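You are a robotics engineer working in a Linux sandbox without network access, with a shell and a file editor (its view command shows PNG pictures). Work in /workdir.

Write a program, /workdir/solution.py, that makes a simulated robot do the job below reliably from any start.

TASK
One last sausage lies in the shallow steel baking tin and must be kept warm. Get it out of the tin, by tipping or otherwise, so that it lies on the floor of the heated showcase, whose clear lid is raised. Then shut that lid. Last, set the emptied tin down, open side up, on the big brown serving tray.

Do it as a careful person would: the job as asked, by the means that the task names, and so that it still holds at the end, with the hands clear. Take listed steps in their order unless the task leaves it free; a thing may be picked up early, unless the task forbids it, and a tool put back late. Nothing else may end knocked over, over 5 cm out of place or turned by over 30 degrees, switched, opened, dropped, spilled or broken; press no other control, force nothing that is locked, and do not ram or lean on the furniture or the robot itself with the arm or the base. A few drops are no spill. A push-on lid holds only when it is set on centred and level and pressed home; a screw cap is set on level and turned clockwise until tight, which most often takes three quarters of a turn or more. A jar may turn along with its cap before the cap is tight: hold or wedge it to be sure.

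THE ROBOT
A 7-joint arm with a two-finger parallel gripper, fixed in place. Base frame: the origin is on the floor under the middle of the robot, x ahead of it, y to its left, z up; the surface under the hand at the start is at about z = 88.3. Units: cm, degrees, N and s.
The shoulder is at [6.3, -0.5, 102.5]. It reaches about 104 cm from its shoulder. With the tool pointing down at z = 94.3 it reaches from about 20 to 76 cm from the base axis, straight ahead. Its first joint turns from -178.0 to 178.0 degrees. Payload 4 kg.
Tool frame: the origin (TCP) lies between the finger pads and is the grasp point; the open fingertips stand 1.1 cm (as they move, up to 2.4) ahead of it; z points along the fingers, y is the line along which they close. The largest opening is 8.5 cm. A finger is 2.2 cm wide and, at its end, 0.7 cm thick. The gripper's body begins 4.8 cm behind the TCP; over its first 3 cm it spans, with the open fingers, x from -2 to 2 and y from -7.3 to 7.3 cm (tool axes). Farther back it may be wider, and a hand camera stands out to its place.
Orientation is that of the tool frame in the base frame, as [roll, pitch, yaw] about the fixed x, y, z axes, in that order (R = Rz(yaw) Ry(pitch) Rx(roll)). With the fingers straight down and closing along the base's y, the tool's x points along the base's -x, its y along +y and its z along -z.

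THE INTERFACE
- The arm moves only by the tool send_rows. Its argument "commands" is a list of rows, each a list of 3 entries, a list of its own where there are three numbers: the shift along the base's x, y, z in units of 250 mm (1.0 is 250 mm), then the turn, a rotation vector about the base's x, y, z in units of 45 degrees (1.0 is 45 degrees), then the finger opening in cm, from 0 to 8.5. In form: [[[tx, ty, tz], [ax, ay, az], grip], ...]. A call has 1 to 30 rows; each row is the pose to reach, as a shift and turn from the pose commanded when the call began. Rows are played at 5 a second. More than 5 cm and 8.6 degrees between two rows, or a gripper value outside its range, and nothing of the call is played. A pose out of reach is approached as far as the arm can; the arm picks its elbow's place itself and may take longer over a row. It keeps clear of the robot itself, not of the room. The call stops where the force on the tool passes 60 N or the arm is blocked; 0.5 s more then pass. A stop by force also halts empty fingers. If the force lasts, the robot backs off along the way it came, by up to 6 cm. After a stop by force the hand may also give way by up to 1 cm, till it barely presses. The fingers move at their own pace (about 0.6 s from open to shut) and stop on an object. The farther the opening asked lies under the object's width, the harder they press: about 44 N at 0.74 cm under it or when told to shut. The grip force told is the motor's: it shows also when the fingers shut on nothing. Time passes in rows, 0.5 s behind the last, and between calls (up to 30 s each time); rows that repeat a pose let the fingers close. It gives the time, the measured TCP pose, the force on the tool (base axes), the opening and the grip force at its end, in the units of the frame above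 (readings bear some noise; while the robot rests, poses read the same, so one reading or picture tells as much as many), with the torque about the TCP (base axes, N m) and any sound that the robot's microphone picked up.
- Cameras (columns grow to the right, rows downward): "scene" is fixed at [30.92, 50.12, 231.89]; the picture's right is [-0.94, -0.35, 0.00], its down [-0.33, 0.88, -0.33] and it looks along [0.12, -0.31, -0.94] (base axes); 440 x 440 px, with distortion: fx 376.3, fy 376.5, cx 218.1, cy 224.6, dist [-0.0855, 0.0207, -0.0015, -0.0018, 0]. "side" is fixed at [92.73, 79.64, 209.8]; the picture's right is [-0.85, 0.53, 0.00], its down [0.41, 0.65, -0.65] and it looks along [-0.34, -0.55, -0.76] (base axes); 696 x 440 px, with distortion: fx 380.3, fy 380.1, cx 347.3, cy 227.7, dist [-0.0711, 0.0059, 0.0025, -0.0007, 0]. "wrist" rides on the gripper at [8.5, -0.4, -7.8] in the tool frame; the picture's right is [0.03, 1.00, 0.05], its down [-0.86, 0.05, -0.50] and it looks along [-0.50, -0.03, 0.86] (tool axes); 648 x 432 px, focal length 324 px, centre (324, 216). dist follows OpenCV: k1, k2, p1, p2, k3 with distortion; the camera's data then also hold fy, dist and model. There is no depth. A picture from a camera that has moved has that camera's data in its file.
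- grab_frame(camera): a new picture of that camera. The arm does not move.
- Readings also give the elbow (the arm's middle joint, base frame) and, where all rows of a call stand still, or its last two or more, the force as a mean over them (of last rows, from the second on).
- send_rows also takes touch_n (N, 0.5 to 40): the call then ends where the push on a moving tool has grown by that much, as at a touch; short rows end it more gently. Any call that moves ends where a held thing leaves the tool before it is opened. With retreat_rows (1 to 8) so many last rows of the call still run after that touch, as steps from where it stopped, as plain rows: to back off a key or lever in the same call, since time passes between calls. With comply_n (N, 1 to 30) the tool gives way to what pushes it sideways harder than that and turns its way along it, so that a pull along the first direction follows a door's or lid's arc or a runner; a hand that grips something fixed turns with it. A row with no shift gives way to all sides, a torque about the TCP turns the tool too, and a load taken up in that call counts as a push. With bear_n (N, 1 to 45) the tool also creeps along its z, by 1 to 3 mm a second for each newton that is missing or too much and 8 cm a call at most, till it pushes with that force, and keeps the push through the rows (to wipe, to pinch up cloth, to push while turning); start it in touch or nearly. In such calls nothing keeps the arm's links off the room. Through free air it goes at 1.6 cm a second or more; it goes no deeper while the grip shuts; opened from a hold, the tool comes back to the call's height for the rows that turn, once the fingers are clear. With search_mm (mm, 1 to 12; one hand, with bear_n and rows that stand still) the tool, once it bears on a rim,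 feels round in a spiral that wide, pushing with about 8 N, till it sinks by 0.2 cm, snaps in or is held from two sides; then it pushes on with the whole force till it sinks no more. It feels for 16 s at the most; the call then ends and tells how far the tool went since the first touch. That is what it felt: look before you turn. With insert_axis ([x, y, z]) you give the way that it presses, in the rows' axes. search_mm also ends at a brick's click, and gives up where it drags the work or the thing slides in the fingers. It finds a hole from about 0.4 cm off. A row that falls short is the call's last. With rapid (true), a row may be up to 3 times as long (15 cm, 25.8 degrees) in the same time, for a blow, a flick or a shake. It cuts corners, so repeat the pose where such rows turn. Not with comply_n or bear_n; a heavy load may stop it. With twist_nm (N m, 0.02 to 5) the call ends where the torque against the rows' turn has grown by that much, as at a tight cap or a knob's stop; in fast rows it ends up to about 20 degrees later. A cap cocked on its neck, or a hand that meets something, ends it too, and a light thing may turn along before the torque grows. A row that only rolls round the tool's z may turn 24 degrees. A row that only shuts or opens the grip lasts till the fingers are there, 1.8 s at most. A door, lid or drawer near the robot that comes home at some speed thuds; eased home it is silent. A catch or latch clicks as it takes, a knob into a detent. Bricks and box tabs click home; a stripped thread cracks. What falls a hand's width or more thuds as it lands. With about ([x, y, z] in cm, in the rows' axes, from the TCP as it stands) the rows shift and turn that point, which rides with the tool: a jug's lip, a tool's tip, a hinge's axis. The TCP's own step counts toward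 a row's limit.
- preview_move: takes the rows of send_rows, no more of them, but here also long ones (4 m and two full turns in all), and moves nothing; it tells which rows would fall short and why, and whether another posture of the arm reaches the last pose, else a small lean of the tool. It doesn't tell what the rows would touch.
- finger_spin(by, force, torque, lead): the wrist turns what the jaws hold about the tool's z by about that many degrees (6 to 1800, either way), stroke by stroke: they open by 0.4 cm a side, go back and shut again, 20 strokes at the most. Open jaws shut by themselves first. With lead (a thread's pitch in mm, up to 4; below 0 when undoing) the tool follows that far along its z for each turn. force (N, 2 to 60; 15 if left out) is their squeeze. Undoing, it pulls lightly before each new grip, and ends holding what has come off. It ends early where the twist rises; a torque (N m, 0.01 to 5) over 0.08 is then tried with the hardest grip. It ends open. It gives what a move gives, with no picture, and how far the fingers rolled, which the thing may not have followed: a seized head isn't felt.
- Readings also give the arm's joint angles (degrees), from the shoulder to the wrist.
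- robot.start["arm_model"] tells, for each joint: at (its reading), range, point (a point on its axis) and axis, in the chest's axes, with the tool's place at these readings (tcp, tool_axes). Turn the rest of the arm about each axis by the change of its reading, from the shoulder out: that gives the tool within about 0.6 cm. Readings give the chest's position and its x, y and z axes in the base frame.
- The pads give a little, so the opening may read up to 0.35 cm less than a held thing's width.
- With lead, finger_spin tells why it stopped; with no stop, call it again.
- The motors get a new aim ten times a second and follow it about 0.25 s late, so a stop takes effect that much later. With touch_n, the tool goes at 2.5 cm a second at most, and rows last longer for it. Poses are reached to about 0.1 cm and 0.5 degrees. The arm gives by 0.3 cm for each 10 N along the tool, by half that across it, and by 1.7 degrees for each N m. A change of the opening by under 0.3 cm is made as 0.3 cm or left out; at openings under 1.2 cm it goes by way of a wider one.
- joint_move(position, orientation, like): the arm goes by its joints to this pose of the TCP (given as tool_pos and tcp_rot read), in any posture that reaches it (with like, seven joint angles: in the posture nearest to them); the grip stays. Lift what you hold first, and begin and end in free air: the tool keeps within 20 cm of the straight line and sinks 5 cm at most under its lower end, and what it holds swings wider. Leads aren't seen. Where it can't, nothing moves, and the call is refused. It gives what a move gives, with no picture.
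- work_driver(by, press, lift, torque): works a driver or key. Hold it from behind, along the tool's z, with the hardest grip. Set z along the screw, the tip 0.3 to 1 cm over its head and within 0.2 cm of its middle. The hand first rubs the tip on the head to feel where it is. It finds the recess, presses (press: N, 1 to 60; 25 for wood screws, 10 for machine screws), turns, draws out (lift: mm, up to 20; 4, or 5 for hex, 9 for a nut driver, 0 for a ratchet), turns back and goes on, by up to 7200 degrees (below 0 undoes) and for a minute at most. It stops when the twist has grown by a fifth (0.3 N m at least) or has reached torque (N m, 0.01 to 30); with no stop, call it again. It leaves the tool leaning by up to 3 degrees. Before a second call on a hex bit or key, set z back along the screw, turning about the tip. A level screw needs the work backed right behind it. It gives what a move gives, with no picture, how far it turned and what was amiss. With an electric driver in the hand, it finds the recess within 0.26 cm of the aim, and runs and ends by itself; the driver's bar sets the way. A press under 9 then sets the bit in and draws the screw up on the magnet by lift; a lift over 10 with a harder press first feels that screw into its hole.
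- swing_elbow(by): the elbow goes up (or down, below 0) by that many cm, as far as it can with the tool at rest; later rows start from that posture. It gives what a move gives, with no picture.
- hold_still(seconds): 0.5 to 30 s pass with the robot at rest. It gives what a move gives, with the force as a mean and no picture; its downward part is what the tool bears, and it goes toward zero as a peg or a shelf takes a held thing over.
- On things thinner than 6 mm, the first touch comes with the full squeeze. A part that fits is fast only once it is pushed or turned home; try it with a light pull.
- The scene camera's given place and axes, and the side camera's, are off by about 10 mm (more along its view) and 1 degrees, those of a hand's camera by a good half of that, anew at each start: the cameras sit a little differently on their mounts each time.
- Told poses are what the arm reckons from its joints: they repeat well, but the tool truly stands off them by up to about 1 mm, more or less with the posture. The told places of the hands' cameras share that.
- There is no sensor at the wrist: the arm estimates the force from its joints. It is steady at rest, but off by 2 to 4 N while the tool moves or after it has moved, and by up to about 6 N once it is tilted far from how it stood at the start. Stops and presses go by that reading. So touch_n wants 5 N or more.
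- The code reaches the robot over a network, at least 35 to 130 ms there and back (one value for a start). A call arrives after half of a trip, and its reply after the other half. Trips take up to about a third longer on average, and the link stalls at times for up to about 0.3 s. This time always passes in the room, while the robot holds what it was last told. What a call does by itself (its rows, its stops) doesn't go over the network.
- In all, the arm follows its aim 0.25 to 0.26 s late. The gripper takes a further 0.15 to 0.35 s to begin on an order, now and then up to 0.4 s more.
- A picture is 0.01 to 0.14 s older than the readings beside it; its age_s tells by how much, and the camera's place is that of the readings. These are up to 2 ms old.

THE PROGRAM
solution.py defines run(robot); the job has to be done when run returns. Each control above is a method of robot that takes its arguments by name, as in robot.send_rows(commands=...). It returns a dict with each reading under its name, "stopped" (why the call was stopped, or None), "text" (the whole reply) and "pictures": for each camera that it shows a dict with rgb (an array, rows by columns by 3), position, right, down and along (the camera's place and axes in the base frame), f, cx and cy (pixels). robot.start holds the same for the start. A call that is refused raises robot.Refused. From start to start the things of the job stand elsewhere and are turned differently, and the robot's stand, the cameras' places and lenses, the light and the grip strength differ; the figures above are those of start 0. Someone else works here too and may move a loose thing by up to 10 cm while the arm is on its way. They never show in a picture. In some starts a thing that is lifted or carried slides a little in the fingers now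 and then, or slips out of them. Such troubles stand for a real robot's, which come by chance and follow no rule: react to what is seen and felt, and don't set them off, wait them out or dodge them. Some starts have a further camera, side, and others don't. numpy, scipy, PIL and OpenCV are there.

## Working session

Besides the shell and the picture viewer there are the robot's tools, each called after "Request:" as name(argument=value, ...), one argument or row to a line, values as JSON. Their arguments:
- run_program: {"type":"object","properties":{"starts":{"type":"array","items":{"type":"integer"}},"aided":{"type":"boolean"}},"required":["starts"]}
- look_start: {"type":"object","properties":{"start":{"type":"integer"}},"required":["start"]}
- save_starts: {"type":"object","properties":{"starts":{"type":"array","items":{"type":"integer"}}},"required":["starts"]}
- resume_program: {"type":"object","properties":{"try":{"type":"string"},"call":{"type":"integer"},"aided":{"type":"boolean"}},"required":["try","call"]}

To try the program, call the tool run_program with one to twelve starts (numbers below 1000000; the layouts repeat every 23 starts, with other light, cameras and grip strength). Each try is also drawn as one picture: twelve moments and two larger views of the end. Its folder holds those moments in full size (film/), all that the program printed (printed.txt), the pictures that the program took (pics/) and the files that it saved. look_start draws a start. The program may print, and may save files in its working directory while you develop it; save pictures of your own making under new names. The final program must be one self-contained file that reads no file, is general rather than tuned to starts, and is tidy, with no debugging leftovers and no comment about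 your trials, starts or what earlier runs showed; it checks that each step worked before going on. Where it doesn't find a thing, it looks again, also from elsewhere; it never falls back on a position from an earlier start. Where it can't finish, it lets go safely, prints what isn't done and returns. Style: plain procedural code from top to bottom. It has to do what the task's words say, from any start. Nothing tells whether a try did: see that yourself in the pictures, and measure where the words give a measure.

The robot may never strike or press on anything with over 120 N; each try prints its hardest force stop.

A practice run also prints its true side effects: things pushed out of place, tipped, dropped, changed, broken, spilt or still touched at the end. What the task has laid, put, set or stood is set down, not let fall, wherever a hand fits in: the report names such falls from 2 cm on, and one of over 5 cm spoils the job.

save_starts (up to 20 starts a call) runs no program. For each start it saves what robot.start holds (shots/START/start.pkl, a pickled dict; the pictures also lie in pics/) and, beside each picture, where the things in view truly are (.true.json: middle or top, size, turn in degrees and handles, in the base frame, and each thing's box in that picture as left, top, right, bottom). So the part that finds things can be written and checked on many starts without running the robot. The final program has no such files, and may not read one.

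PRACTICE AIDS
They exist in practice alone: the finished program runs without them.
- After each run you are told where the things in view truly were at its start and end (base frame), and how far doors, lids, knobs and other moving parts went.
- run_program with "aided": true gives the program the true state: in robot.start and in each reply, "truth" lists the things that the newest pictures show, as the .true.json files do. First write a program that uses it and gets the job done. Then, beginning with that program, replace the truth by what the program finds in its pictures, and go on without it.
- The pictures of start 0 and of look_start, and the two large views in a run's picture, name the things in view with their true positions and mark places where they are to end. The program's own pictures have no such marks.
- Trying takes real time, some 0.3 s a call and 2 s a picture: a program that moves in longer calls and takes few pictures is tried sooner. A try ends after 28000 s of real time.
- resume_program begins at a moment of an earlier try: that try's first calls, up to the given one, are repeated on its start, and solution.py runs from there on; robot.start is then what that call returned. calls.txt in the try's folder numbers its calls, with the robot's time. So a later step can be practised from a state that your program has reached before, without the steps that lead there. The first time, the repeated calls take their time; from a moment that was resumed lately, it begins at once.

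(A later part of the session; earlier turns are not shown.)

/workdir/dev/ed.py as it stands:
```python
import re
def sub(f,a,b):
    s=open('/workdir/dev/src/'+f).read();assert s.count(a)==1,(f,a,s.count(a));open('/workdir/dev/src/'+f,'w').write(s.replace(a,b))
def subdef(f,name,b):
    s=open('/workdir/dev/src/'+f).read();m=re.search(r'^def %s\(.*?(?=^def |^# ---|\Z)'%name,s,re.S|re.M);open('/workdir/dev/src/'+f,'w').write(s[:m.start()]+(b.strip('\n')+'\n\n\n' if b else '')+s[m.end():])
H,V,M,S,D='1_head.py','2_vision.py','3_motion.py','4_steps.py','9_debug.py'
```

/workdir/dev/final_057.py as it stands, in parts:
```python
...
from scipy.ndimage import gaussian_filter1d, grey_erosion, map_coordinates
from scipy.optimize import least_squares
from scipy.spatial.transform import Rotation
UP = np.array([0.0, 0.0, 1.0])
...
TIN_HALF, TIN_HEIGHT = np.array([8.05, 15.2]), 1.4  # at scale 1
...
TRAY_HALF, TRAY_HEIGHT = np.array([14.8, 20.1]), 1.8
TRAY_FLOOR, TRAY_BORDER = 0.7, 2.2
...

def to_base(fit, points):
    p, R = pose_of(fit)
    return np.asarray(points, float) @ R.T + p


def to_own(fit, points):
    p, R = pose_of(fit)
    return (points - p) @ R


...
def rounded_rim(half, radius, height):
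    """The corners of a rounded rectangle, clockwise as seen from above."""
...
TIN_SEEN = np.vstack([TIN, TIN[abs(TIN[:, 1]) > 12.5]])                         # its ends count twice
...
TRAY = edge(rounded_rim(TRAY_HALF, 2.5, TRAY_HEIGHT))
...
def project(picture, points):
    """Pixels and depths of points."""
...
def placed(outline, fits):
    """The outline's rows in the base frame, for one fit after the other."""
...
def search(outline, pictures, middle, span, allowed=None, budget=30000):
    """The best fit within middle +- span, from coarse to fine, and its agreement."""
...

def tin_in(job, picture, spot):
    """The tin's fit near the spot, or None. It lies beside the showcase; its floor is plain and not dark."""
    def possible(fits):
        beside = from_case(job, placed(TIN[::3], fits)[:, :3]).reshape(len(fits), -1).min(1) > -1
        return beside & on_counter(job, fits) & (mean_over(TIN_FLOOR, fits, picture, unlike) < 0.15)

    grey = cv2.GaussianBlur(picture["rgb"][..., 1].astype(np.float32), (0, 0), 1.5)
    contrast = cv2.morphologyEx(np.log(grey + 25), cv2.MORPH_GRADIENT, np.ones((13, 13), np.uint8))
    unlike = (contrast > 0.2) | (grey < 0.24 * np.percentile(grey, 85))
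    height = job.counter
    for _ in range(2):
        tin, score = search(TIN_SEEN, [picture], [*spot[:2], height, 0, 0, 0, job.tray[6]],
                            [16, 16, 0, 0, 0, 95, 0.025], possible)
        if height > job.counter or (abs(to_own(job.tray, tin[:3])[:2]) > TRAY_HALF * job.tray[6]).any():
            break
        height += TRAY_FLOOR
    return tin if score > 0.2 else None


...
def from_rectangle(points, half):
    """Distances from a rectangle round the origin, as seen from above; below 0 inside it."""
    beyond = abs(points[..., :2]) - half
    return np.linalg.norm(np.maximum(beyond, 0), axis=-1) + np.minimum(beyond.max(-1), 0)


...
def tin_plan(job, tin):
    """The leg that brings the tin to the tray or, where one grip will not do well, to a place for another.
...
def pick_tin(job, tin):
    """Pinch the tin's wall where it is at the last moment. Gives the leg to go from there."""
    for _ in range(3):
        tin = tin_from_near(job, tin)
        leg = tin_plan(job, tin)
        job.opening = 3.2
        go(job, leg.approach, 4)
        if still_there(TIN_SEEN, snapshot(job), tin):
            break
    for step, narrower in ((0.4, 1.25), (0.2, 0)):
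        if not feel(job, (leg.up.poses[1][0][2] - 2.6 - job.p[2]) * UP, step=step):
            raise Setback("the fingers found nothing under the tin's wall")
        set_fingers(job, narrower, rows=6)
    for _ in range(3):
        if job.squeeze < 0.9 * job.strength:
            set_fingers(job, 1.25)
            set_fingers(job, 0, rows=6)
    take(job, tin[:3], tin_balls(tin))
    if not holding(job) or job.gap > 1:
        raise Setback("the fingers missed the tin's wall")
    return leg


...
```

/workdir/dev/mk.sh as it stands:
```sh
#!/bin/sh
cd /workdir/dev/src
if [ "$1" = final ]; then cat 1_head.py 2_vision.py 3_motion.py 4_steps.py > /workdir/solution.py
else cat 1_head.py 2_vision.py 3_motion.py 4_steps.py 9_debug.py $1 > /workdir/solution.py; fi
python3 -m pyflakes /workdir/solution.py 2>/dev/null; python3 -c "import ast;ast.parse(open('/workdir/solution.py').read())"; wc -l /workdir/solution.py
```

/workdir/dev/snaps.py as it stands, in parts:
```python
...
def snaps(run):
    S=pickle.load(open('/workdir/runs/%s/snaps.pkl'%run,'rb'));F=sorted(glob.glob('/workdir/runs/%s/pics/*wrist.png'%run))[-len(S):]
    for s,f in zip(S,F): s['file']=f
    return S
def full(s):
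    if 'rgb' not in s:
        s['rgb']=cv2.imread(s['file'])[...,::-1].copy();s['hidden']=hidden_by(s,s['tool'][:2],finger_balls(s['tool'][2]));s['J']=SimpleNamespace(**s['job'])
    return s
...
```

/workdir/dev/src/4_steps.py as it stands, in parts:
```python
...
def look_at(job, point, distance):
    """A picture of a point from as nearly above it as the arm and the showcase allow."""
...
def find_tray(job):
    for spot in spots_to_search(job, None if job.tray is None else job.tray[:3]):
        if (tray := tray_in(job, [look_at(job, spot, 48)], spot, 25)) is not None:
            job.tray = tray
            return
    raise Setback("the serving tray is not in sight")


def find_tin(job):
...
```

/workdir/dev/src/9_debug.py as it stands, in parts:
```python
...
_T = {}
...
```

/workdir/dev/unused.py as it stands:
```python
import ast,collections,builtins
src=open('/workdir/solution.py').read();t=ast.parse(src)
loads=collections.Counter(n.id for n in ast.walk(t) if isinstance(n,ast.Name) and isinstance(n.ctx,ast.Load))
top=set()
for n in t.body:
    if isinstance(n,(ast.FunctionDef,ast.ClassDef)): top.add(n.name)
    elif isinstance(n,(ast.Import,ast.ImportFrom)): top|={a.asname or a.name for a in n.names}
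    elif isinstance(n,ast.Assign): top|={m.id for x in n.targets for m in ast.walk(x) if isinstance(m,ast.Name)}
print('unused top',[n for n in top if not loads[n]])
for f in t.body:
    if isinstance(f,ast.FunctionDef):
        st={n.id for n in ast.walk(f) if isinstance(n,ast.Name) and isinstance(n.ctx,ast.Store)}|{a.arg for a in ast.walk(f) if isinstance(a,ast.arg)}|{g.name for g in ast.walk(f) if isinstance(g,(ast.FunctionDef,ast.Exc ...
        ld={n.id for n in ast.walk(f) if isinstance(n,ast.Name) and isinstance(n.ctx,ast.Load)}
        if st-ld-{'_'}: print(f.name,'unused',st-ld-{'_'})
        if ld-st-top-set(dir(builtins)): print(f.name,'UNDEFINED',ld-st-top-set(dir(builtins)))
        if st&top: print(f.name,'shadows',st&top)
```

View /workdir/dev/out/m.png

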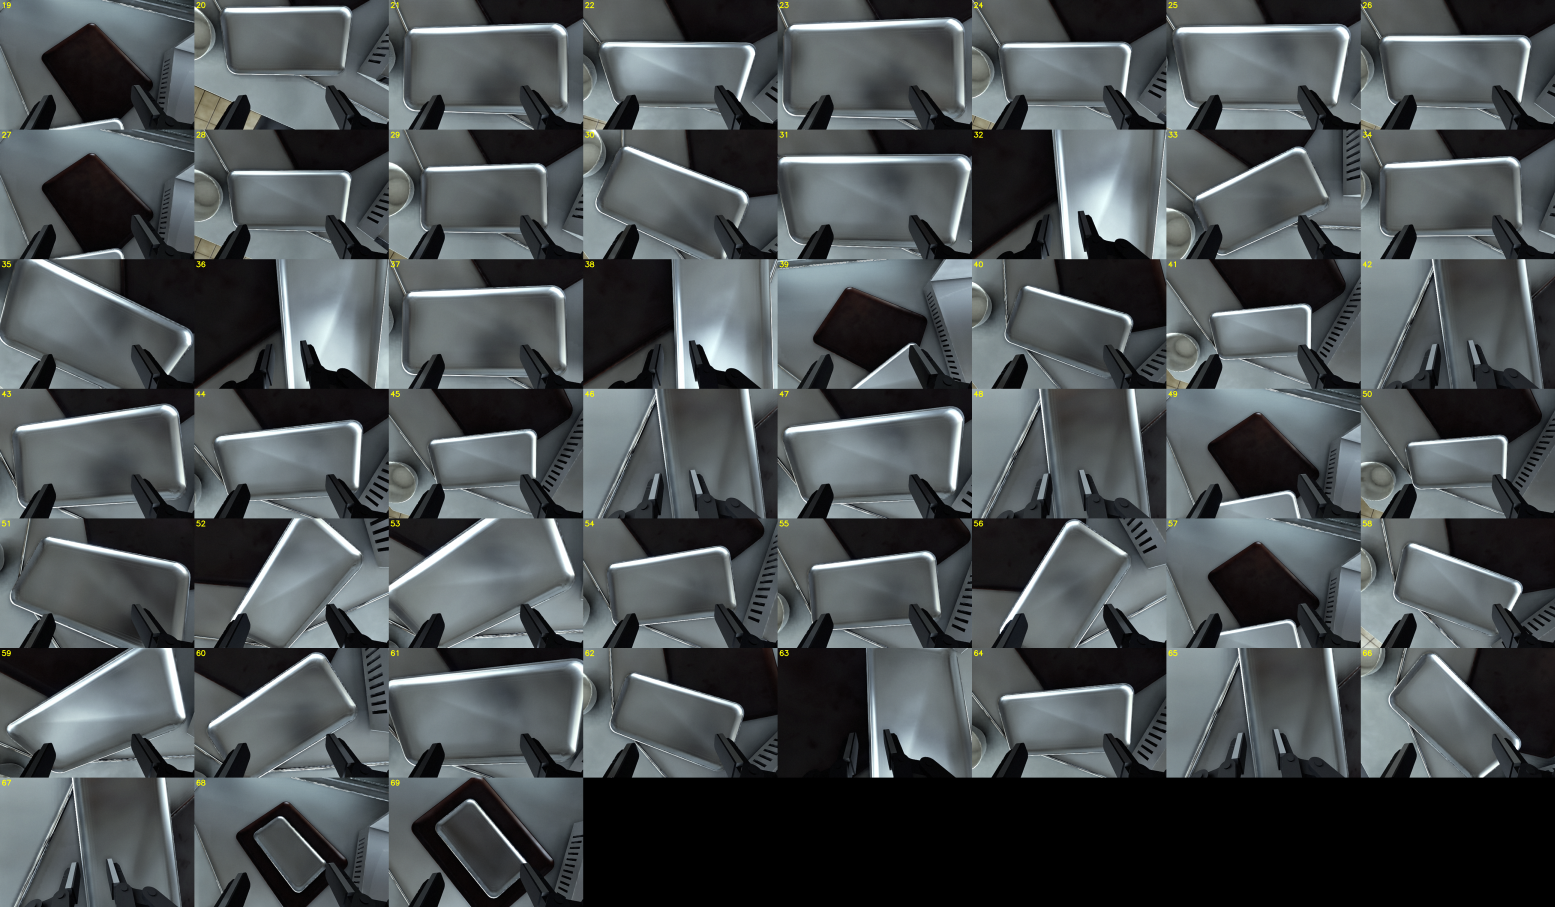

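View /workdir/runs/057_start165/film.png

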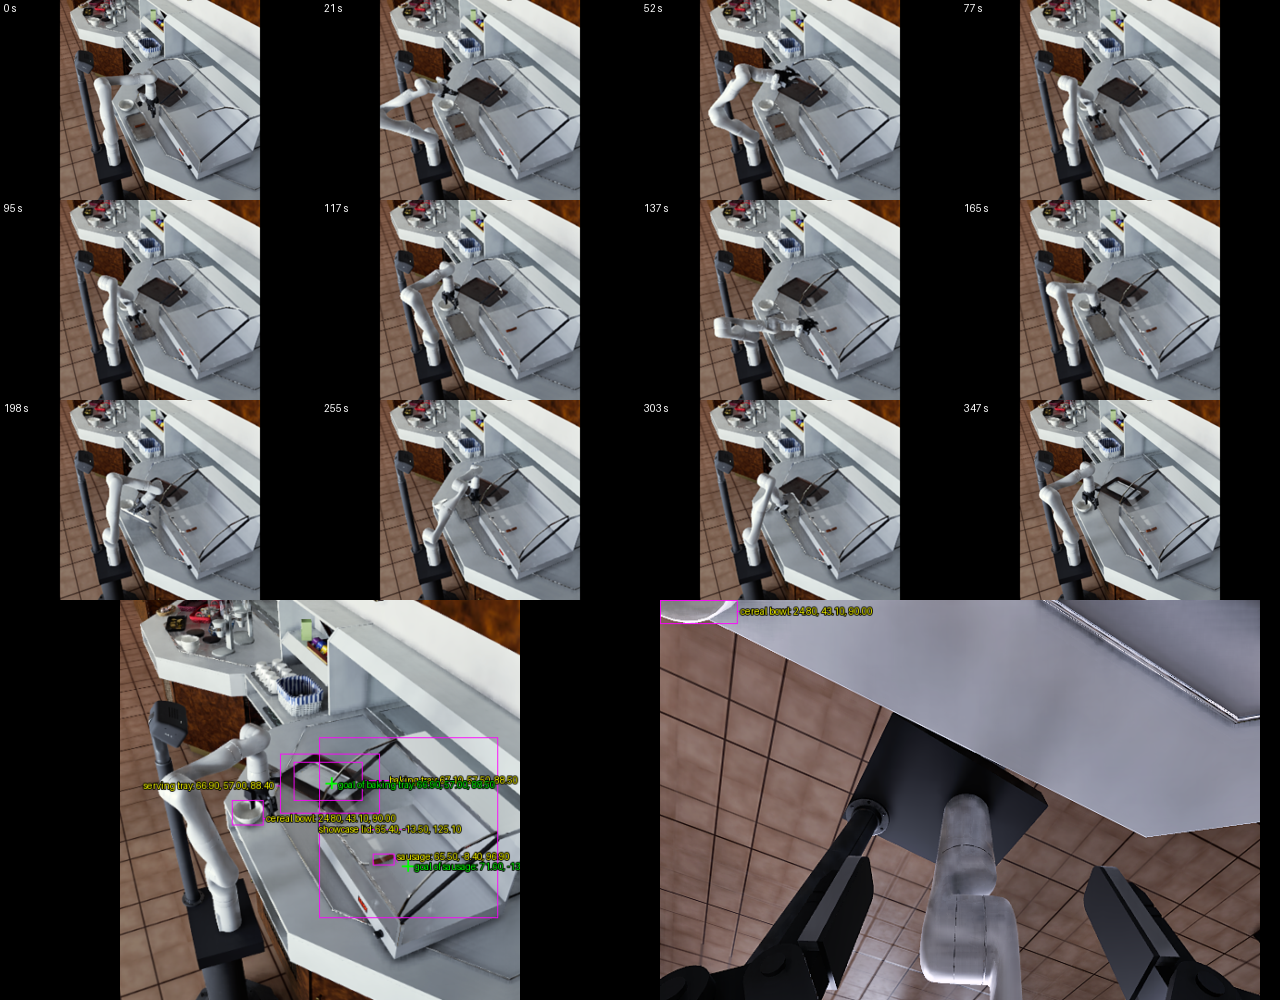

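```bash
cd /workdir/dev; cp -r src src_bak5; python3 - <<'E'
from ed import *
sub(H,"from scipy.optimize import least_squares","from scipy.optimize import least_squares, linprog")
sub(V,'''def tin_in(job, picture, spot):''','''def settled(job, tin):
    """The tin's fit with the height and slant at which the counter, the tray's floor and its rim bear it."""
    level = tin * [1, 1, 1, 0, 0, 1, 1]
    half = (TIN_HALF - 0.5) * tin[6]
    bottom = np.array(rounded_rim(half, 2.2, 0))
    over_tray = from_rectangle(to_own(job.tray, to_base(level, bottom)), TRAY_HALF * job.tray[6]) < 0
    rim = to_own(level, placed(TRAY, job.tray)[:, :3])
    rim = rim[from_rectangle(rim, half) < 0]
    props = np.vstack([bottom, rim]) * (1 - UP) + UP
    heights = np.r_[TRAY_FLOOR * over_tray, [TRAY_HEIGHT * job.tray[6]] * len(rim)]
    across, along, height = linprog(UP, -props, -heights, bounds=(None, None)).x
    return np.array([*tin[:2], job.counter + height, *np.degrees([along, -across]), *tin[5:]])


def tin_in(job, picture, spot):''')
sub(V,'''    height = job.counter
    for _ in range(2):
        tin, score = search(TIN_SEEN, [picture], [*spot[:2], height, 0, 0, 0, job.tray[6]],
                            [16, 16, 0, 0, 0, 95, 0.025], possible)
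        if height > job.counter or (abs(to_own(job.tray, tin[:3])[:2]) > TRAY_HALF * job.tray[6]).any():
            break
        height += TRAY_FLOOR
    return tin if score > 0.2 else None
''','''    tin, score = search(TIN_SEEN, [picture], [*spot[:2], job.counter, 0, 0, 0, job.tray[6]],
                        [16, 16, 0, 0, 0, 95, 0.025], possible)
    for _ in range(2):
        if (borne := settled(job, tin))[2] > job.counter + 0.1:
            borne, its_score = search(TIN_SEEN, [picture], [*borne[:6], job.tray[6]],
                                      [3, 3, 0, 0, 0, 5, 0.025], possible)
            if its_score > 0.92 * score:
                tin, score = borne, its_score
    return tin if score > 0.2 else None
''')
sub(S,"leg = tin_plan(job, tin)","leg = tin_plan(job, levelled(tin))")
sub(V,"level = tin * [1, 1, 1, 0, 0, 1, 1]\n    half = (TIN_HALF - 0.5) * tin[6]","level, half = levelled(tin), (TIN_HALF - 0.5) * tin[6]")
sub(H,'''def to_base(fit, points):''','''def levelled(fit):
    return fit * [1, 1, 1, 0, 0, 1, 1]


def to_base(fit, points):''')
E
cat > c7.py <<'E'
from snaps import *
import snaps as sn,importlib.util
sp=importlib.util.spec_from_file_location('old','/workdir/dev/final_057.py');old=importlib.util.module_from_spec(sp);sp.loader.exec_module(old)
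R=[r.split('/')[-2] for r in sorted(glob.glob('/workdir/runs/0[345]*/snaps.pkl'))]
E=[]
for r in R[int(sys.argv[1])::2]:
    S=snaps(r)
    if len(S)<17 or S[0]['job'].get('case') is not None or '159' in r or '045_start111' in r: continue
    L=open('/workdir/runs/%s/log.txt'%r).read().split('\n');n=0;N=set()
    for l in L:
        if ' snapshot ' in l: n=int(l.split()[2])
        if 'search baking' in l and S[n-1]['tool'][2]>8: N.add(n)
    for n in sorted(N):
        t=S[n-1]['truth'].get('baking tray');J=SimpleNamespace(**S[n-1]['job'])
        if not t or J.tray is None or t['centre'][2]<J.counter+1.1 or t['tilt']>20: continue
        s=full(S[n-1])
        if np.linalg.norm(project(s,np.array([t['centre']]))[0]-[324,216])>120: continue
        e=[]
        for fn in (old.tin_in,sn.tin_in):
            f=fn(J,s,np.array(t['centre']));e+=[9,9] if f is None else list(abs(to_own(levelled(f),np.array(t['centre']))[:2]))
        E.append(e+[t['tilt']])
        if t['tilt']>2 or max(e)>.6: print(r,n,'tilt',t['tilt'],np.round(e,1),None if f is None else np.round([f[2]-J.counter,np.hypot(*f[3:5])],1),flush=True)
E=np.array(E);print(len(E),E[E[:,4]<=2].mean(0),E[E[:,4]>2].mean(0))
E
export OMP_NUM_THREADS=1; (python3 c7.py 0 > out/a0.txt 2>&1 &  python3 c7.py 1 > out/a1.txt 2>&1; wait); for f in out/a0.txt out/a1.txt; do tail -n 22 $f; done | sed 's/  */ /g'
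```

```text
/workdir/dev/c7.py:23: RuntimeWarning: Mean of empty slice.
 E=np.array(E);print(len(E),E[E[:,4]<=2].mean(0),E[E[:,4]>2].mean(0))
numpy/_core/_methods.py:136: RuntimeWarning: invalid value encountered in divide
 ret = um.true_divide(
7 [0.15 0.1 0.14 0.09 0. ] [nan nan nan nan nan]
045_start102 37 tilt 4 [0.3 0.2 0.2 0.1] [1.4 3.3]
045_start102 38 tilt 4 [0.7 0.6 0.9 0.4] [0. 0.]
045_start102 39 tilt 4 [0.3 0.2 0.2 0.1] [1.4 3.3]
045_start102 40 tilt 4 [0.2 0. 0.1 0.1] [1.4 3.3]
14 [0.15 0.1 0.19 0.11 0. ] [0.35 0.24 0.37 0.17 4. ]
```

```bash
cd /workdir/dev; cat > src/x11.py <<'E'
def look_at_lid(job, *a): job.lid = 0
def put_sausage_in(job): pass
def shut_lid(job):
    find_tray(job); job.tin_spot = np.array([52, 28, job.counter])
    tin = find_tin(job)
    job.setbacks = 3
    for d in (24, 27, 22, 30, 24, 27):
        f = tin_in(job, look_at(job, tin[:3], d), tin[:3]); t = _T["baking tray"]
        print(f, to_own(f, np.array(t["centre"])), t["yaw"], t["tilt"])
E
./mk.sh x11.py
```

```text
1430 /workdir/solution.py
```

Request:
resume_program(
  try="057_start174",
  call=171,
  aided=true,
)

```text
start 174: the program ran to its end; ended at 552 s after 92 calls; force stops 0; side effects: none; picture: runs/058_start174/film.png
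truly, at the start (base frame, cm): sausage middle [33.2, 20.9, 90.0], turned -89.0 degrees; heated showcase floor top [71.0, -25.4, 97.0], turned -89.0 degrees; showcase lid middle [66.7, -25.5, 144.4], turned to 58.0 degrees (shut 0.0, open 72.0); baking tray middle [33.2, 21.1, 89.2], turned -89.0 degrees; serving tray middle [76.0, 34.5, 89.6], turned 59.0 degrees
truly, at the end (base frame, cm): sausage middle [64.9, -15.6, 98.1], turned -88.0 degrees; heated showcase floor top [71.0, -25.4, 97.0], turned -89.0 degrees; showcase lid middle [64.8, -25.5, 126.2], turned to -0.0 degrees (shut 0.0, open 72.0); baking tray middle [76.3, 33.6, 89.7], turned 50.0 degrees; serving tray middle [76.3, 34.5, 89.6], turned 60.0 degrees
truly, parts that move: showcase lid turns from 0 (shut) to 72 (open) degrees: 58 at the start, -0 to 58 on the way, -0 at the end; showcase heat dial turns from 0 (shut) to 180 (open) degrees: 0 at the start, 0 to 0 on the way, 0 at the end
survey: the arm fell short
[53.68 26.77 90.55  0.    0.   32.11  1.08] [0.11 1.27 0.85] -59.0 7
[53.84 27.06 90.55  0.    0.   33.2   1.09] [-0.16  1.11  0.85] -59.0 7
[54.1  26.83 90.55  0.    0.   34.21  1.09] [-0.22  1.44  0.85] -59.0 7
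[53.11 27.59 90.52 -5.62 -3.   31.07  1.09] [0.19 0.18 0.89] -59.0 7
[53.3  27.72 90.52 -5.63 -2.94 31.86  1.1 ] [-0.03  0.17  0.91] -59.0 7
[53.09 27.69 90.51 -5.63 -2.98 31.18  1.1 ] [0.16 0.09 0.89] -59.0 7
The job is done.
```

Request:
resume_program(
  try="057_start174",
  call=100,
  aided=true,
)

```text
start 174: the program ran to its end; ended at 425 s after 87 calls; force stops 0; side effects: none; picture: runs/059_start174/film.png
truly, at the start (base frame, cm): sausage middle [33.2, 20.9, 90.0], turned -89.0 degrees; heated showcase floor top [71.0, -25.4, 97.0], turned -89.0 degrees; showcase lid middle [66.7, -25.5, 144.4], turned to 58.0 degrees (shut 0.0, open 72.0); baking tray middle [33.2, 21.1, 89.2], turned -89.0 degrees; serving tray middle [76.0, 34.5, 89.6], turned 59.0 degrees
truly, at the end (base frame, cm): sausage middle [64.9, -15.6, 98.1], turned -88.0 degrees; heated showcase floor top [71.0, -25.4, 97.0], turned -89.0 degrees; showcase lid middle [64.8, -25.5, 126.2], turned to -0.0 degrees (shut 0.0, open 72.0); baking tray middle [76.1, 33.9, 89.7], turned 59.0 degrees; serving tray middle [76.1, 34.5, 89.6], turned 59.0 degrees
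truly, parts that move: showcase lid turns from 0 (shut) to 72 (open) degrees: 58 at the start, -0 to 58 on the way, -0 at the end; showcase heat dial turns from 0 (shut) to 180 (open) degrees: 0 at the start, 0 to 0 on the way, 0 at the end
survey: the arm fell short
[46.33 27.99 90.   -3.03 -4.54 30.06  1.09] [0.24 0.33 0.8 ] -61.0 5
[46.59 27.8  89.99 -1.68 -6.86 29.13  1.1 ] [0.14 0.64 0.82] -61.0 5
[46.42 25.57 88.59  0.    0.   27.13  1.07] [1.19 2.57 2.21] -61.0 5
[46.36 27.89 89.98 -1.68 -6.78 28.37  1.09] [0.29 0.45 0.8 ] -61.0 5
[46.48 28.14 90.   -3.04 -4.54 29.92  1.09] [0.04 0.27 0.81] -61.0 5
[46.32 27.99 89.99 -1.68 -6.85 28.64  1.09] [0.28 0.35 0.8 ] -61.0 5
The job is done.
```

```bash
cd /workdir/dev; python3 - <<'E'
from ed import *
sub(V,'''    for _ in range(2):
        if (borne := settled(job, tin))[2] > job.counter + 0.1:
            borne, its_score = search(TIN_SEEN, [picture], [*borne[:6], job.tray[6]],
                                      [3, 3, 0, 0, 0, 5, 0.025], possible)
            if its_score > 0.92 * score:
                tin, score = borne, its_score
    return tin if score > 0.2 else None
''','''    found = [(tin, score)]
    rests = [resting(job, tin + [x, y, 0, 0, 0, 0, 0]) for x, y in product((-2.5, 0, 2.5), repeat=2)]
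    for rest in np.unique(np.round(rests, 1), axis=0):
        if rest[0] > job.counter + 0.1:
            found.append(search(TIN_SEEN, [picture], [*tin[:2], *rest, tin[5], job.tray[6]],
                                [4, 4, 0, 0, 0, 6, 0.025], possible, 2000))
    borne = [(fit, seen) for fit, seen in found if abs(resting(job, fit)[0] - fit[2]) < 0.4]
    tin, score = max(borne or found, key=lambda pair: pair[1])
    return tin if score > 0.2 else None
''')
sub(V,'''def settled(job, tin):
    """The tin's fit with the height and slant at which the counter, the tray's floor and its rim bear it."""''',
'''def height_and_slant(job, tin):
    """The z, roll and pitch at which the counter, the tray's floor and its rim would bear the tin there."""''')
sub(V,"return np.array([*tin[:2], job.counter + height, *np.degrees([along, -across]), *tin[5:]])","return [job.counter + height, *np.degrees([along, -across])]")
sub(V,"rests = [resting(job,","rests = [height_and_slant(job,")
sub(V,"abs(resting(job, fit)","abs(height_and_slant(job, fit)")
E
sed -i "s/t\['centre'\]\[2\]<J.counter+1.1/np.linalg.norm(J.tray[:2]-t['centre'][:2])>42/; s/if len(S)<17 or/if len(S)<15 or/; s#runs/0\[345\]\*#runs/0[45][5-9]*#" c7.py
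export OMP_NUM_THREADS=1; time (python3 c7.py 0 > out/a0.txt 2>&1 &  python3 c7.py 1 > out/a1.txt 2>&1; wait); for f in out/a0.txt out/a1.txt; do tail -n 22 $f; done | sed 's/  */ /g'
```

```text
058_start174 14 tilt 7 [0.1 0.3 0.1 0.3] [1.8 5.8]
058_start174 15 tilt 7 [1.1 0.4 0.2 0.6] [1.9 6.7]
058_start174 16 tilt 7 [0.6 0.2 0.1 0.2] [1.8 6. ]
058_start174 17 tilt 7 [0.8 0.5 0. 0.3] [1.8 5.7]
058_start174 18 tilt 7 [0. 0.1 0. 0.4] [1.6 5.3]
058_start174 19 tilt 7 [0.1 0.2 0.1 0.4] [1.7 5.6]
058_start174 20 tilt 7 [0. 0.1 0.1 0.4] [1.6 5.3]
058_start174 22 tilt 7 [0.1 0.2 0.2 0.3] [1.6 5.2]
058_start174 23 tilt 7 [0.2 0.4 0. 0.4] [1.7 5.7]
058_start174 24 tilt 7 [0.2 0.3 0.1 0.3] [1.6 5.3]
37 [0.12 0.1 0.13 0.11 0. ] [0.3 0.28 0.09 0.35 7. ]
045_start102 21 tilt 1 [0.1 0.8 0.1 0.8] [0. 0.]
045_start102 37 tilt 4 [0.4 0.2 0. 0. ] [1.4 4.7]
045_start102 38 tilt 4 [0.8 0.5 0.1 0.1] [1.4 4.7]
045_start102 39 tilt 4 [0.2 0.2 0.1 0. ] [1.5 4. ]
045_start102 40 tilt 4 [0.2 0.1 0. 0.3] [1.6 5.2]
059_start174 14 tilt 5 [1. 0. 0.2 0.1] [1.4 4.9]
059_start174 15 tilt 5 [0.6 0.1 0. 0.1] [1.5 5. ]
059_start174 16 tilt 5 [0.5 0.3 0.1 0.2] [1.4 4.5]
059_start174 17 tilt 5 [1.1 2.5 0.3 0.1] [1.6 5.4]
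059_start174 18 tilt 5 [0.5 0.2 0. 0.3] [1.3 4.5]
059_start174 19 tilt 5 [0.8 1.7 0. 0.1] [1.6 5.5]
059_start174 20 tilt 5 [0.5 0.1 0.1 0.1] [1.3 4.6]
059_start174 22 tilt 5 [0.1 0.1 0.2 0.3] [1.2 4.5]
059_start174 23 tilt 5 [0.1 0.2 0.1 0.2] [1.4 4.5]
48 [0.15 0.13 0.14 0.12 0.26] [0.52 0.48 0.1 0.14 4.69]
real	3m46.691s
user	5m27.873s
sys	0m44.412s
```

```bash
cd /workdir/dev; ./mk.sh final; python3 unused.py; awk 'length>118' ../solution.py; sed -n '/^def height_and_slant/,/^def still_there/p' ../solution.py
```

```text
1358 /workdir/solution.py
unused top ['run']
def height_and_slant(job, tin):
    """The z, roll and pitch at which the counter, the tray's floor and its rim would bear the tin there."""
    level, half = levelled(tin), (TIN_HALF - 0.5) * tin[6]
    bottom = np.array(rounded_rim(half, 2.2, 0))
    over_tray = from_rectangle(to_own(job.tray, to_base(level, bottom)), TRAY_HALF * job.tray[6]) < 0
    rim = to_own(level, placed(TRAY, job.tray)[:, :3])
    rim = rim[from_rectangle(rim, half) < 0]
    props = np.vstack([bottom, rim]) * (1 - UP) + UP
    heights = np.r_[TRAY_FLOOR * over_tray, [TRAY_HEIGHT * job.tray[6]] * len(rim)]
    across, along, height = linprog(UP, -props, -heights, bounds=(None, None)).x
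    return [job.counter + height, *np.degrees([along, -across])]


def tin_in(job, picture, spot):
    """The tin's fit near the spot, or None. It lies beside the showcase; its floor is plain and not dark."""
    def possible(fits):
        beside = from_case(job, placed(TIN[::3], fits)[:, :3]).reshape(len(fits), -1).min(1) > -1
        return beside & on_counter(job, fits) & (mean_over(TIN_FLOOR, fits, picture, unlike) < 0.15)

    grey = cv2.GaussianBlur(picture["rgb"][..., 1].astype(np.float32), (0, 0), 1.5)
    contrast = cv2.morphologyEx(np.log(grey + 25), cv2.MORPH_GRADIENT, np.ones((13, 13), np.uint8))
    unlike = (contrast > 0.2) | (grey < 0.24 * np.percentile(grey, 85))
    tin, score = search(TIN_SEEN, [picture], [*spot[:2], job.counter, 0, 0, 0, job.tray[6]],
                        [16, 16, 0, 0, 0, 95, 0.025], possible)
    found = [(tin, score)]
    rests = [height_and_slant(job, tin + [x, y, 0, 0, 0, 0, 0]) for x, y in product((-2.5, 0, 2.5), repeat=2)]
    for rest in np.unique(np.round(rests, 1), axis=0):
        if rest[0] > job.counter + 0.1:
            found.append(search(TIN_SEEN, [picture], [*tin[:2], *rest, tin[5], job.tray[6]],
                                [4, 4, 0, 0, 0, 6, 0.025], possible, 2000))
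    borne = [(fit, seen) for fit, seen in found if abs(height_and_slant(job, fit)[0] - fit[2]) < 0.4]
    tin, score = max(borne or found, key=lambda pair: pair[1])
    return tin if score > 0.2 else None


def still_there(outline, picture, fit):
```

Request:
run_program(
  starts=[177,178,179,180,181,182,183,184,185,186,187,188],
)

```text
start 177: the program ran to its end; ended at 260 s after 111 calls; force stops 0; side effects: none; picture: runs/060_start177/film.png
truly, at the start (base frame, cm): sausage middle [17.3, -31.7, 90.3], turned -129.0 degrees; heated showcase floor top [25.4, -80.9, 97.5], turned -129.0 degrees; showcase lid middle [22.5, -78.5, 145.6], turned to 60.6 degrees (shut 0.0, open 72.0); baking tray middle [17.4, -31.5, 89.7], turned -129.0 degrees; serving tray middle [71.1, -43.4, 90.0], turned -57.0 degrees; cereal bowl middle [37.2, -11.1, 91.6], turned -84.0 degrees
truly, at the end (base frame, cm): sausage middle [30.2, -65.3, 98.5], turned -128.0 degrees; heated showcase floor top [25.4, -80.9, 97.5], turned -129.0 degrees; showcase lid middle [20.6, -77.0, 126.7], turned to -0.0 degrees (shut 0.0, open 72.0); baking tray middle [70.8, -43.5, 90.2], turned -57.0 degrees; serving tray middle [71.1, -43.4, 90.0], turned -57.0 degrees; cereal bowl middle [37.2, -11.1, 91.6], turned -84.0 degrees
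truly, parts that move: showcase lid turns from 0 (shut) to 72 (open) degrees: 60.6 at the start, -0 to 60.6 on the way, -0 at the end; showcase heat dial turns from 0 (shut) to 180 (open) degrees: 0 at the start, 0 to 0 on the way, 0 at the end
The job is done.

start 178: the program ran to its end; ended at 261 s after 119 calls; force stops 0; side effects: none; picture: runs/060_start178/film.png
truly, at the start (base frame, cm): sausage middle [37.6, 2.6, 90.1], turned -86.0 degrees; heated showcase floor top [77.9, -39.2, 97.3], turned -86.0 degrees; showcase lid middle [73.3, -39.5, 144.2], turned to 56.0 degrees (shut 0.0, open 72.0); baking tray middle [37.6, 2.8, 89.5], turned -86.0 degrees; serving tray middle [65.4, 38.7, 89.8], turned 14.0 degrees; cereal bowl middle [33.4, 38.1, 91.4], turned -127.0 degrees
truly, at the end (base frame, cm): sausage middle [70.8, -24.6, 98.3], turned -84.0 degrees; heated showcase floor top [77.9, -39.2, 97.3], turned -86.0 degrees; showcase lid middle [71.7, -39.7, 126.5], turned to -0.0 degrees (shut 0.0, open 72.0); baking tray middle [65.5, 39.1, 90.0], turned -155.0 degrees; serving tray middle [65.4, 38.8, 89.8], turned 14.0 degrees; cereal bowl middle [33.4, 38.1, 91.4], turned -127.0 degrees
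truly, parts that move: showcase lid turns from 0 (shut) to 72 (open) degrees: 56 at the start, -0 to 56 on the way, -0 at the end; showcase heat dial turns from 0 (shut) to 180 (open) degrees: 0 at the start, 0 to 0 on the way, 0 at the end
The job is done.

start 179: the program ran to its end; ended at 335 s after 134 calls; force stops 0; side effects: none; picture: runs/060_start179/film.png
truly, at the start (base frame, cm): sausage middle [29.5, 31.9, 90.4], turned -45.0 degrees; heated showcase floor top [83.9, 30.3, 97.6], turned -45.0 degrees; showcase lid middle [81.4, 27.7, 145.9], turned to 61.2 degrees (shut 0.0, open 72.0); baking tray middle [29.4, 32.0, 89.8], turned -45.0 degrees; serving tray middle [37.8, 85.1, 90.2], turned -180.0 degrees
truly, at the end (base frame, cm): sausage middle [67.0, 34.4, 98.6], turned -43.0 degrees; heated showcase floor top [83.9, 30.3, 97.6], turned -45.0 degrees; showcase lid middle [79.5, 25.8, 126.8], turned to -0.0 degrees (shut 0.0, open 72.0); baking tray middle [37.2, 84.7, 90.3], turned 179.0 degrees; serving tray middle [37.8, 85.2, 90.2], turned -180.0 degrees
truly, parts that move: showcase lid turns from 0 (shut) to 72 (open) degrees: 61.2 at the start, -0 to 61.2 on the way, -0 at the end; showcase heat dial turns from 0 (shut) to 180 (open) degrees: 0 at the start, 0 to 0 on the way, 0 at the end
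The job is done.

start 180: the program ran to its end; ended at 333 s after 134 calls; force stops 0; side effects: none; picture: runs/060_start180/film.png
truly, at the start (base frame, cm): sausage middle [33.4, 23.3, 89.7], turned -91.0 degrees; heated showcase floor top [69.9, -10.8, 96.7], turned -91.0 degrees; showcase lid middle [66.7, -10.7, 145.5], turned to 63.1 degrees (shut 0.0, open 72.0); baking tray middle [33.4, 23.5, 88.9], turned -91.0 degrees; serving tray middle [77.4, 64.9, 89.3], turned 93.0 degrees
truly, at the end (base frame, cm): sausage middle [64.1, -0.5, 97.9], turned -90.0 degrees; heated showcase floor top [69.9, -10.8, 96.7], turned -91.0 degrees; showcase lid middle [63.7, -10.7, 125.9], turned to -0.0 degrees (shut 0.0, open 72.0); baking tray middle [76.2, 63.6, 89.4], turned -87.0 degrees; serving tray middle [77.7, 65.0, 89.3], turned 93.0 degrees
truly, parts that move: showcase lid turns from 0 (shut) to 72 (open) degrees: 63.1 at the start, -0 to 63.1 on the way, -0 at the end; showcase heat dial turns from 0 (shut) to 180 (open) degrees: 0 at the start, 0 to 0 on the way, 0 at the end
The job is done.

start 181: the program ran to its end; ended at 253 s after 111 calls; force stops 0; side effects: none; picture: runs/060_start181/film.png
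truly, at the start (base frame, cm): sausage middle [30.7, -22.4, 89.5], turned -139.0 degrees; heated showcase floor top [30.9, -71.6, 96.8], turned -139.0 degrees; showcase lid middle [29.9, -70.4, 147.2], turned to 70.4 degrees (shut 0.0, open 72.0); baking tray middle [30.8, -22.2, 88.9], turned -139.0 degrees; serving tray middle [88.7, -29.5, 89.2], turned -93.0 degrees; cereal bowl middle [57.2, 2.2, 90.9], turned -96.0 degrees
truly, at the end (base frame, cm): sausage middle [34.4, -60.5, 97.8], turned -138.0 degrees; heated showcase floor top [30.9, -71.6, 96.8], turned -139.0 degrees; showcase lid middle [26.8, -66.9, 126.0], turned to -0.0 degrees (shut 0.0, open 72.0); baking tray middle [89.3, -29.2, 89.4], turned -93.0 degrees; serving tray middle [88.7, -29.5, 89.2], turned -93.0 degrees; cereal bowl middle [57.2, 2.2, 90.9], turned -96.0 degrees
truly, parts that move: showcase lid turns from 0 (shut) to 72 (open) degrees: 70.4 at the start, -0 to 70.4 on the way, -0 at the end; showcase heat dial turns from 0 (shut) to 180 (open) degrees: 0 at the start, 0 to 0 on the way, 0 at the end
The job is done.

start 182: the program ran to its end; ended at 513 s after 228 calls; force stops 0; side effects: none; picture: runs/060_start182/film.png
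truly, at the start (base frame, cm): sausage middle [38.2, 5.2, 89.2], turned -95.0 degrees; heated showcase floor top [72.3, -31.5, 96.3], turned -95.0 degrees; showcase lid middle [71.0, -31.4, 147.0], turned to 71.5 degrees (shut 0.0, open 72.0); baking tray middle [38.2, 5.4, 88.4], turned -95.0 degrees; serving tray middle [77.4, 41.3, 88.7], turned -71.0 degrees
truly, at the end (base frame, cm): sausage middle [67.3, -21.0, 97.4], turned -93.0 degrees; heated showcase floor top [72.3, -31.5, 96.3], turned -95.0 degrees; showcase lid middle [66.1, -31.0, 125.5], turned to -0.0 degrees (shut 0.0, open 72.0); baking tray middle [78.0, 41.3, 88.9], turned 98.0 degrees; serving tray middle [77.5, 41.3, 88.7], turned -71.0 degrees
truly, parts that move: showcase lid turns from 0 (shut) to 72 (open) degrees: 71.5 at the start, -0 to 71.5 on the way, -0 at the end; showcase heat dial turns from 0 (shut) to 180 (open) degrees: 0 at the start, 0 to 0 on the way, 0 at the end
put_tin_on_tray: the fingers missed the tin's wall
put_tin_on_tray: stopped in row 5: the held thing left the tool; the commanded pose is now the measured one
put_tin_on_tray: stopped in row 12: the held thing left the tool; the commanded pose is now the measured one
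put_tin_on_tray: stopped in row 6: the held thing left the tool; the commanded pose is now the measured one
put_tin_on_tray: stopped in row 8: the held thing left the tool; the commanded pose is now the measured one
The job is done.

start 183: the program ran to its end; ended at 244 s after 109 calls; force stops 0; side effects: none; picture: runs/060_start183/film.png
truly, at the start (base frame, cm): sausage middle [42.5, 4.2, 90.6], turned -90.0 degrees; heated showcase floor top [73.2, -24.3, 97.6], turned -90.0 degrees; showcase lid middle [68.2, -24.4, 143.7], turned to 53.3 degrees (shut 0.0, open 72.0); baking tray middle [42.5, 4.4, 89.9], turned -90.0 degrees; serving tray middle [71.5, 41.8, 90.2], turned 96.0 degrees
truly, at the end (base frame, cm): sausage middle [67.3, -14.4, 98.6], turned -88.0 degrees; heated showcase floor top [73.2, -24.3, 97.6], turned -90.0 degrees; showcase lid middle [67.0, -24.4, 126.7], turned to -0.0 degrees (shut 0.0, open 72.0); baking tray middle [72.0, 41.8, 90.3], turned -84.0 degrees; serving tray middle [71.5, 41.8, 90.2], turned 96.0 degrees; cereal bowl middle [35.6, 36.0, 91.6], turned -67.0 degrees
truly, parts that move: showcase lid turns from 0 (shut) to 72 (open) degrees: 53.3 at the start, -0 to 53.3 on the way, -0 at the end; showcase heat dial turns from 0 (shut) to 180 (open) degrees: 0 at the start, 0 to 0 on the way, 0 at the end
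The job is done.

start 184: the program ran to its end; ended at 237 s after 112 calls; force stops 0; side effects: none; picture: runs/060_start184/film.png
truly, at the start (base frame, cm): sausage middle [37.2, 20.6, 89.9], turned -89.0 degrees; heated showcase floor top [74.9, -14.5, 97.0], turned -89.0 degrees; showcase lid middle [69.5, -14.6, 142.6], turned to 51.6 degrees (shut 0.0, open 72.0); baking tray middle [37.2, 20.8, 89.1], turned -89.0 degrees; serving tray middle [69.7, 52.1, 89.5], turned 178.0 degrees
truly, at the end (base frame, cm): sausage middle [68.8, -4.6, 98.1], turned -87.0 degrees; heated showcase floor top [74.9, -14.5, 97.0], turned -89.0 degrees; showcase lid middle [68.6, -14.6, 126.2], turned to -0.0 degrees (shut 0.0, open 72.0); baking tray middle [70.0, 52.5, 89.6], turned -12.0 degrees; serving tray middle [69.7, 52.1, 89.5], turned 178.0 degrees
truly, parts that move: showcase lid turns from 0 (shut) to 72 (open) degrees: 51.6 at the start, -0 to 51.6 on the way, -0 at the end; showcase heat dial turns from 0 (shut) to 180 (open) degrees: 0 at the start, 0 to 0 on the way, 0 at the end
The job is done.

start 185: the program ran to its end; ended at 282 s after 112 calls; force stops 0; side effects: none; picture: runs/060_start185/film.png
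truly, at the start (base frame, cm): sausage middle [30.2, 20.6, 90.1], turned -91.0 degrees; heated showcase floor top [66.6, -16.8, 97.3], turned -91.0 degrees; showcase lid middle [62.8, -16.7, 145.3], turned to 60.5 degrees (shut 0.0, open 72.0); baking tray middle [30.2, 20.8, 89.4], turned -91.0 degrees; serving tray middle [63.2, 61.6, 89.7], turned 151.0 degrees; breakfast plate middle [33.3, -3.8, 75.3], turned -25.0 degrees; breakfast plate middle [32.4, 18.8, 77.8], turned -38.0 degrees; breakfast plate middle [33.4, -3.8, 74.5], turned 149.0 degrees; breakfast plate middle [32.4, 18.8, 76.9], turned 42.0 degrees; breakfast plate middle [32.5, 18.7, 76.1], turned -97.0 degrees; breakfast plate middle [32.5, 18.8, 75.3], turned 49.0 degrees; breakfast plate middle [32.5, 18.7, 74.5], turned 25.0 degrees
truly, at the end (base frame, cm): sausage middle [60.8, -6.7, 98.3], turned -90.0 degrees; heated showcase floor top [66.6, -16.8, 97.3], turned -91.0 degrees; showcase lid middle [60.4, -16.7, 126.4], turned to -0.0 degrees (shut 0.0, open 72.0); baking tray middle [63.0, 60.9, 89.9], turned 140.0 degrees; serving tray middle [63.3, 61.6, 89.7], turned 151.0 degrees; breakfast plate middle [32.4, 18.8, 77.8], turned -38.0 degrees; breakfast plate middle [32.4, 18.8, 76.9], turned 42.0 degrees; breakfast plate middle [32.5, 18.7, 76.1], turned -97.0 degrees
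truly, parts that move: showcase lid turns from 0 (shut) to 72 (open) degrees: 60.5 at the start, -0 to 60.5 on the way, -0 at the end; showcase heat dial turns from 0 (shut) to 180 (open) degrees: 0 at the start, 0 to 0 on the way, 0 at the end
The job is done.

start 186: the program ran to its end; ended at 338 s after 142 calls; force stops 0; side effects: none; picture: runs/060_start186/film.png
truly, at the start (base frame, cm): sausage middle [40.1, 1.2, 88.6], turned -89.0 degrees; heated showcase floor top [77.9, -32.5, 95.8], turned -89.0 degrees; showcase lid middle [75.2, -32.6, 145.1], turned to 65.6 degrees (shut 0.0, open 72.0); baking tray middle [40.1, 1.4, 87.9], turned -89.0 degrees; serving tray middle [77.4, 39.2, 88.2], turned 169.0 degrees
truly, at the end (base frame, cm): sausage middle [71.6, -22.6, 96.9], turned -88.0 degrees; heated showcase floor top [77.9, -32.5, 95.8], turned -89.0 degrees; showcase lid middle [71.7, -32.6, 124.9], turned to -0.0 degrees (shut 0.0, open 72.0); baking tray middle [77.6, 39.8, 88.4], turned -22.0 degrees; serving tray middle [77.5, 39.4, 88.2], turned 169.0 degrees; cereal bowl middle [43.0, 28.6, 89.8], turned -100.0 degrees
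truly, parts that move: showcase lid turns from 0 (shut) to 72 (open) degrees: 65.6 at the start, -0 to 65.6 on the way, -0 at the end; showcase heat dial turns from 0 (shut) to 180 (open) degrees: 0 at the start, 0 to 0 on the way, 0 at the end
put_tin_on_tray: stopped in row 13: the held thing left the tool; the commanded pose is now the measured one
The job is done.

start 187: the program ran to its end; ended at 275 s after 108 calls; force stops 0; side effects: none; picture: runs/060_start187/film.png
truly, at the start (base frame, cm): sausage middle [37.5, -1.9, 89.7], turned -91.0 degrees; heated showcase floor top [74.1, -24.4, 96.8], turned -91.0 degrees; showcase lid middle [72.9, -24.4, 147.6], turned to 71.9 degrees (shut 0.0, open 72.0); baking tray middle [37.5, -1.7, 89.0], turned -91.0 degrees; serving tray middle [76.0, 33.3, 89.3], turned -86.0 degrees; cereal bowl middle [38.9, 25.5, 90.9], turned -41.0 degrees; showcase heat dial middle [51.5, -45.9, 93.3], turned to 0.0 degrees (shut 0.0, open 180.0)
truly, at the end (base frame, cm): sausage middle [68.3, -14.3, 97.8], turned -90.0 degrees; heated showcase floor top [74.1, -24.4, 96.8], turned -91.0 degrees; showcase lid middle [67.8, -24.3, 126.0], turned to -0.0 degrees (shut 0.0, open 72.0); baking tray middle [75.4, 32.9, 89.5], turned -96.0 degrees; serving tray middle [76.5, 33.3, 89.3], turned -86.0 degrees; cereal bowl middle [38.9, 25.5, 90.9], turned -41.0 degrees
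truly, parts that move: showcase lid turns from 0 (shut) to 72 (open) degrees: 71.9 at the start, -0 to 71.9 on the way, -0 at the end; showcase heat dial turns from 0 (shut) to 180 (open) degrees: 0 at the start, 0 to 0 on the way, 0 at the end
The job is done.

start 188: the program ran to its end; ended at 236 s after 106 calls; force stops 0; side effects: none; picture: runs/060_start188/film.png
truly, at the start (base frame, cm): sausage middle [32.0, 17.5, 88.7], turned -85.0 degrees; heated showcase floor top [71.6, -13.0, 95.9], turned -85.0 degrees; showcase lid middle [66.5, -13.4, 141.8], turned to 52.7 degrees (shut 0.0, open 72.0); baking tray middle [31.9, 17.6, 88.1], turned -85.0 degrees; serving tray middle [65.5, 56.4, 88.4], turned 121.0 degrees
truly, at the end (base frame, cm): sausage middle [65.7, -13.5, 96.9], turned -84.0 degrees; heated showcase floor top [71.6, -13.0, 95.9], turned -85.0 degrees; showcase lid middle [65.4, -13.5, 125.1], turned to -0.0 degrees (shut 0.0, open 72.0); baking tray middle [65.2, 55.7, 88.5], turned 121.0 degrees; serving tray middle [65.5, 56.4, 88.4], turned 121.0 degrees; cereal bowl middle [26.9, 43.6, 90.0], turned -91.0 degrees
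truly, parts that move: showcase lid turns from 0 (shut) to 72 (open) degrees: 52.7 at the start, -0 to 52.7 on the way, -0 at the end; showcase heat dial turns from 0 (shut) to 180 (open) degrees: 0 at the start, 0 to 0 on the way, 0 at the end
The job is done.
```

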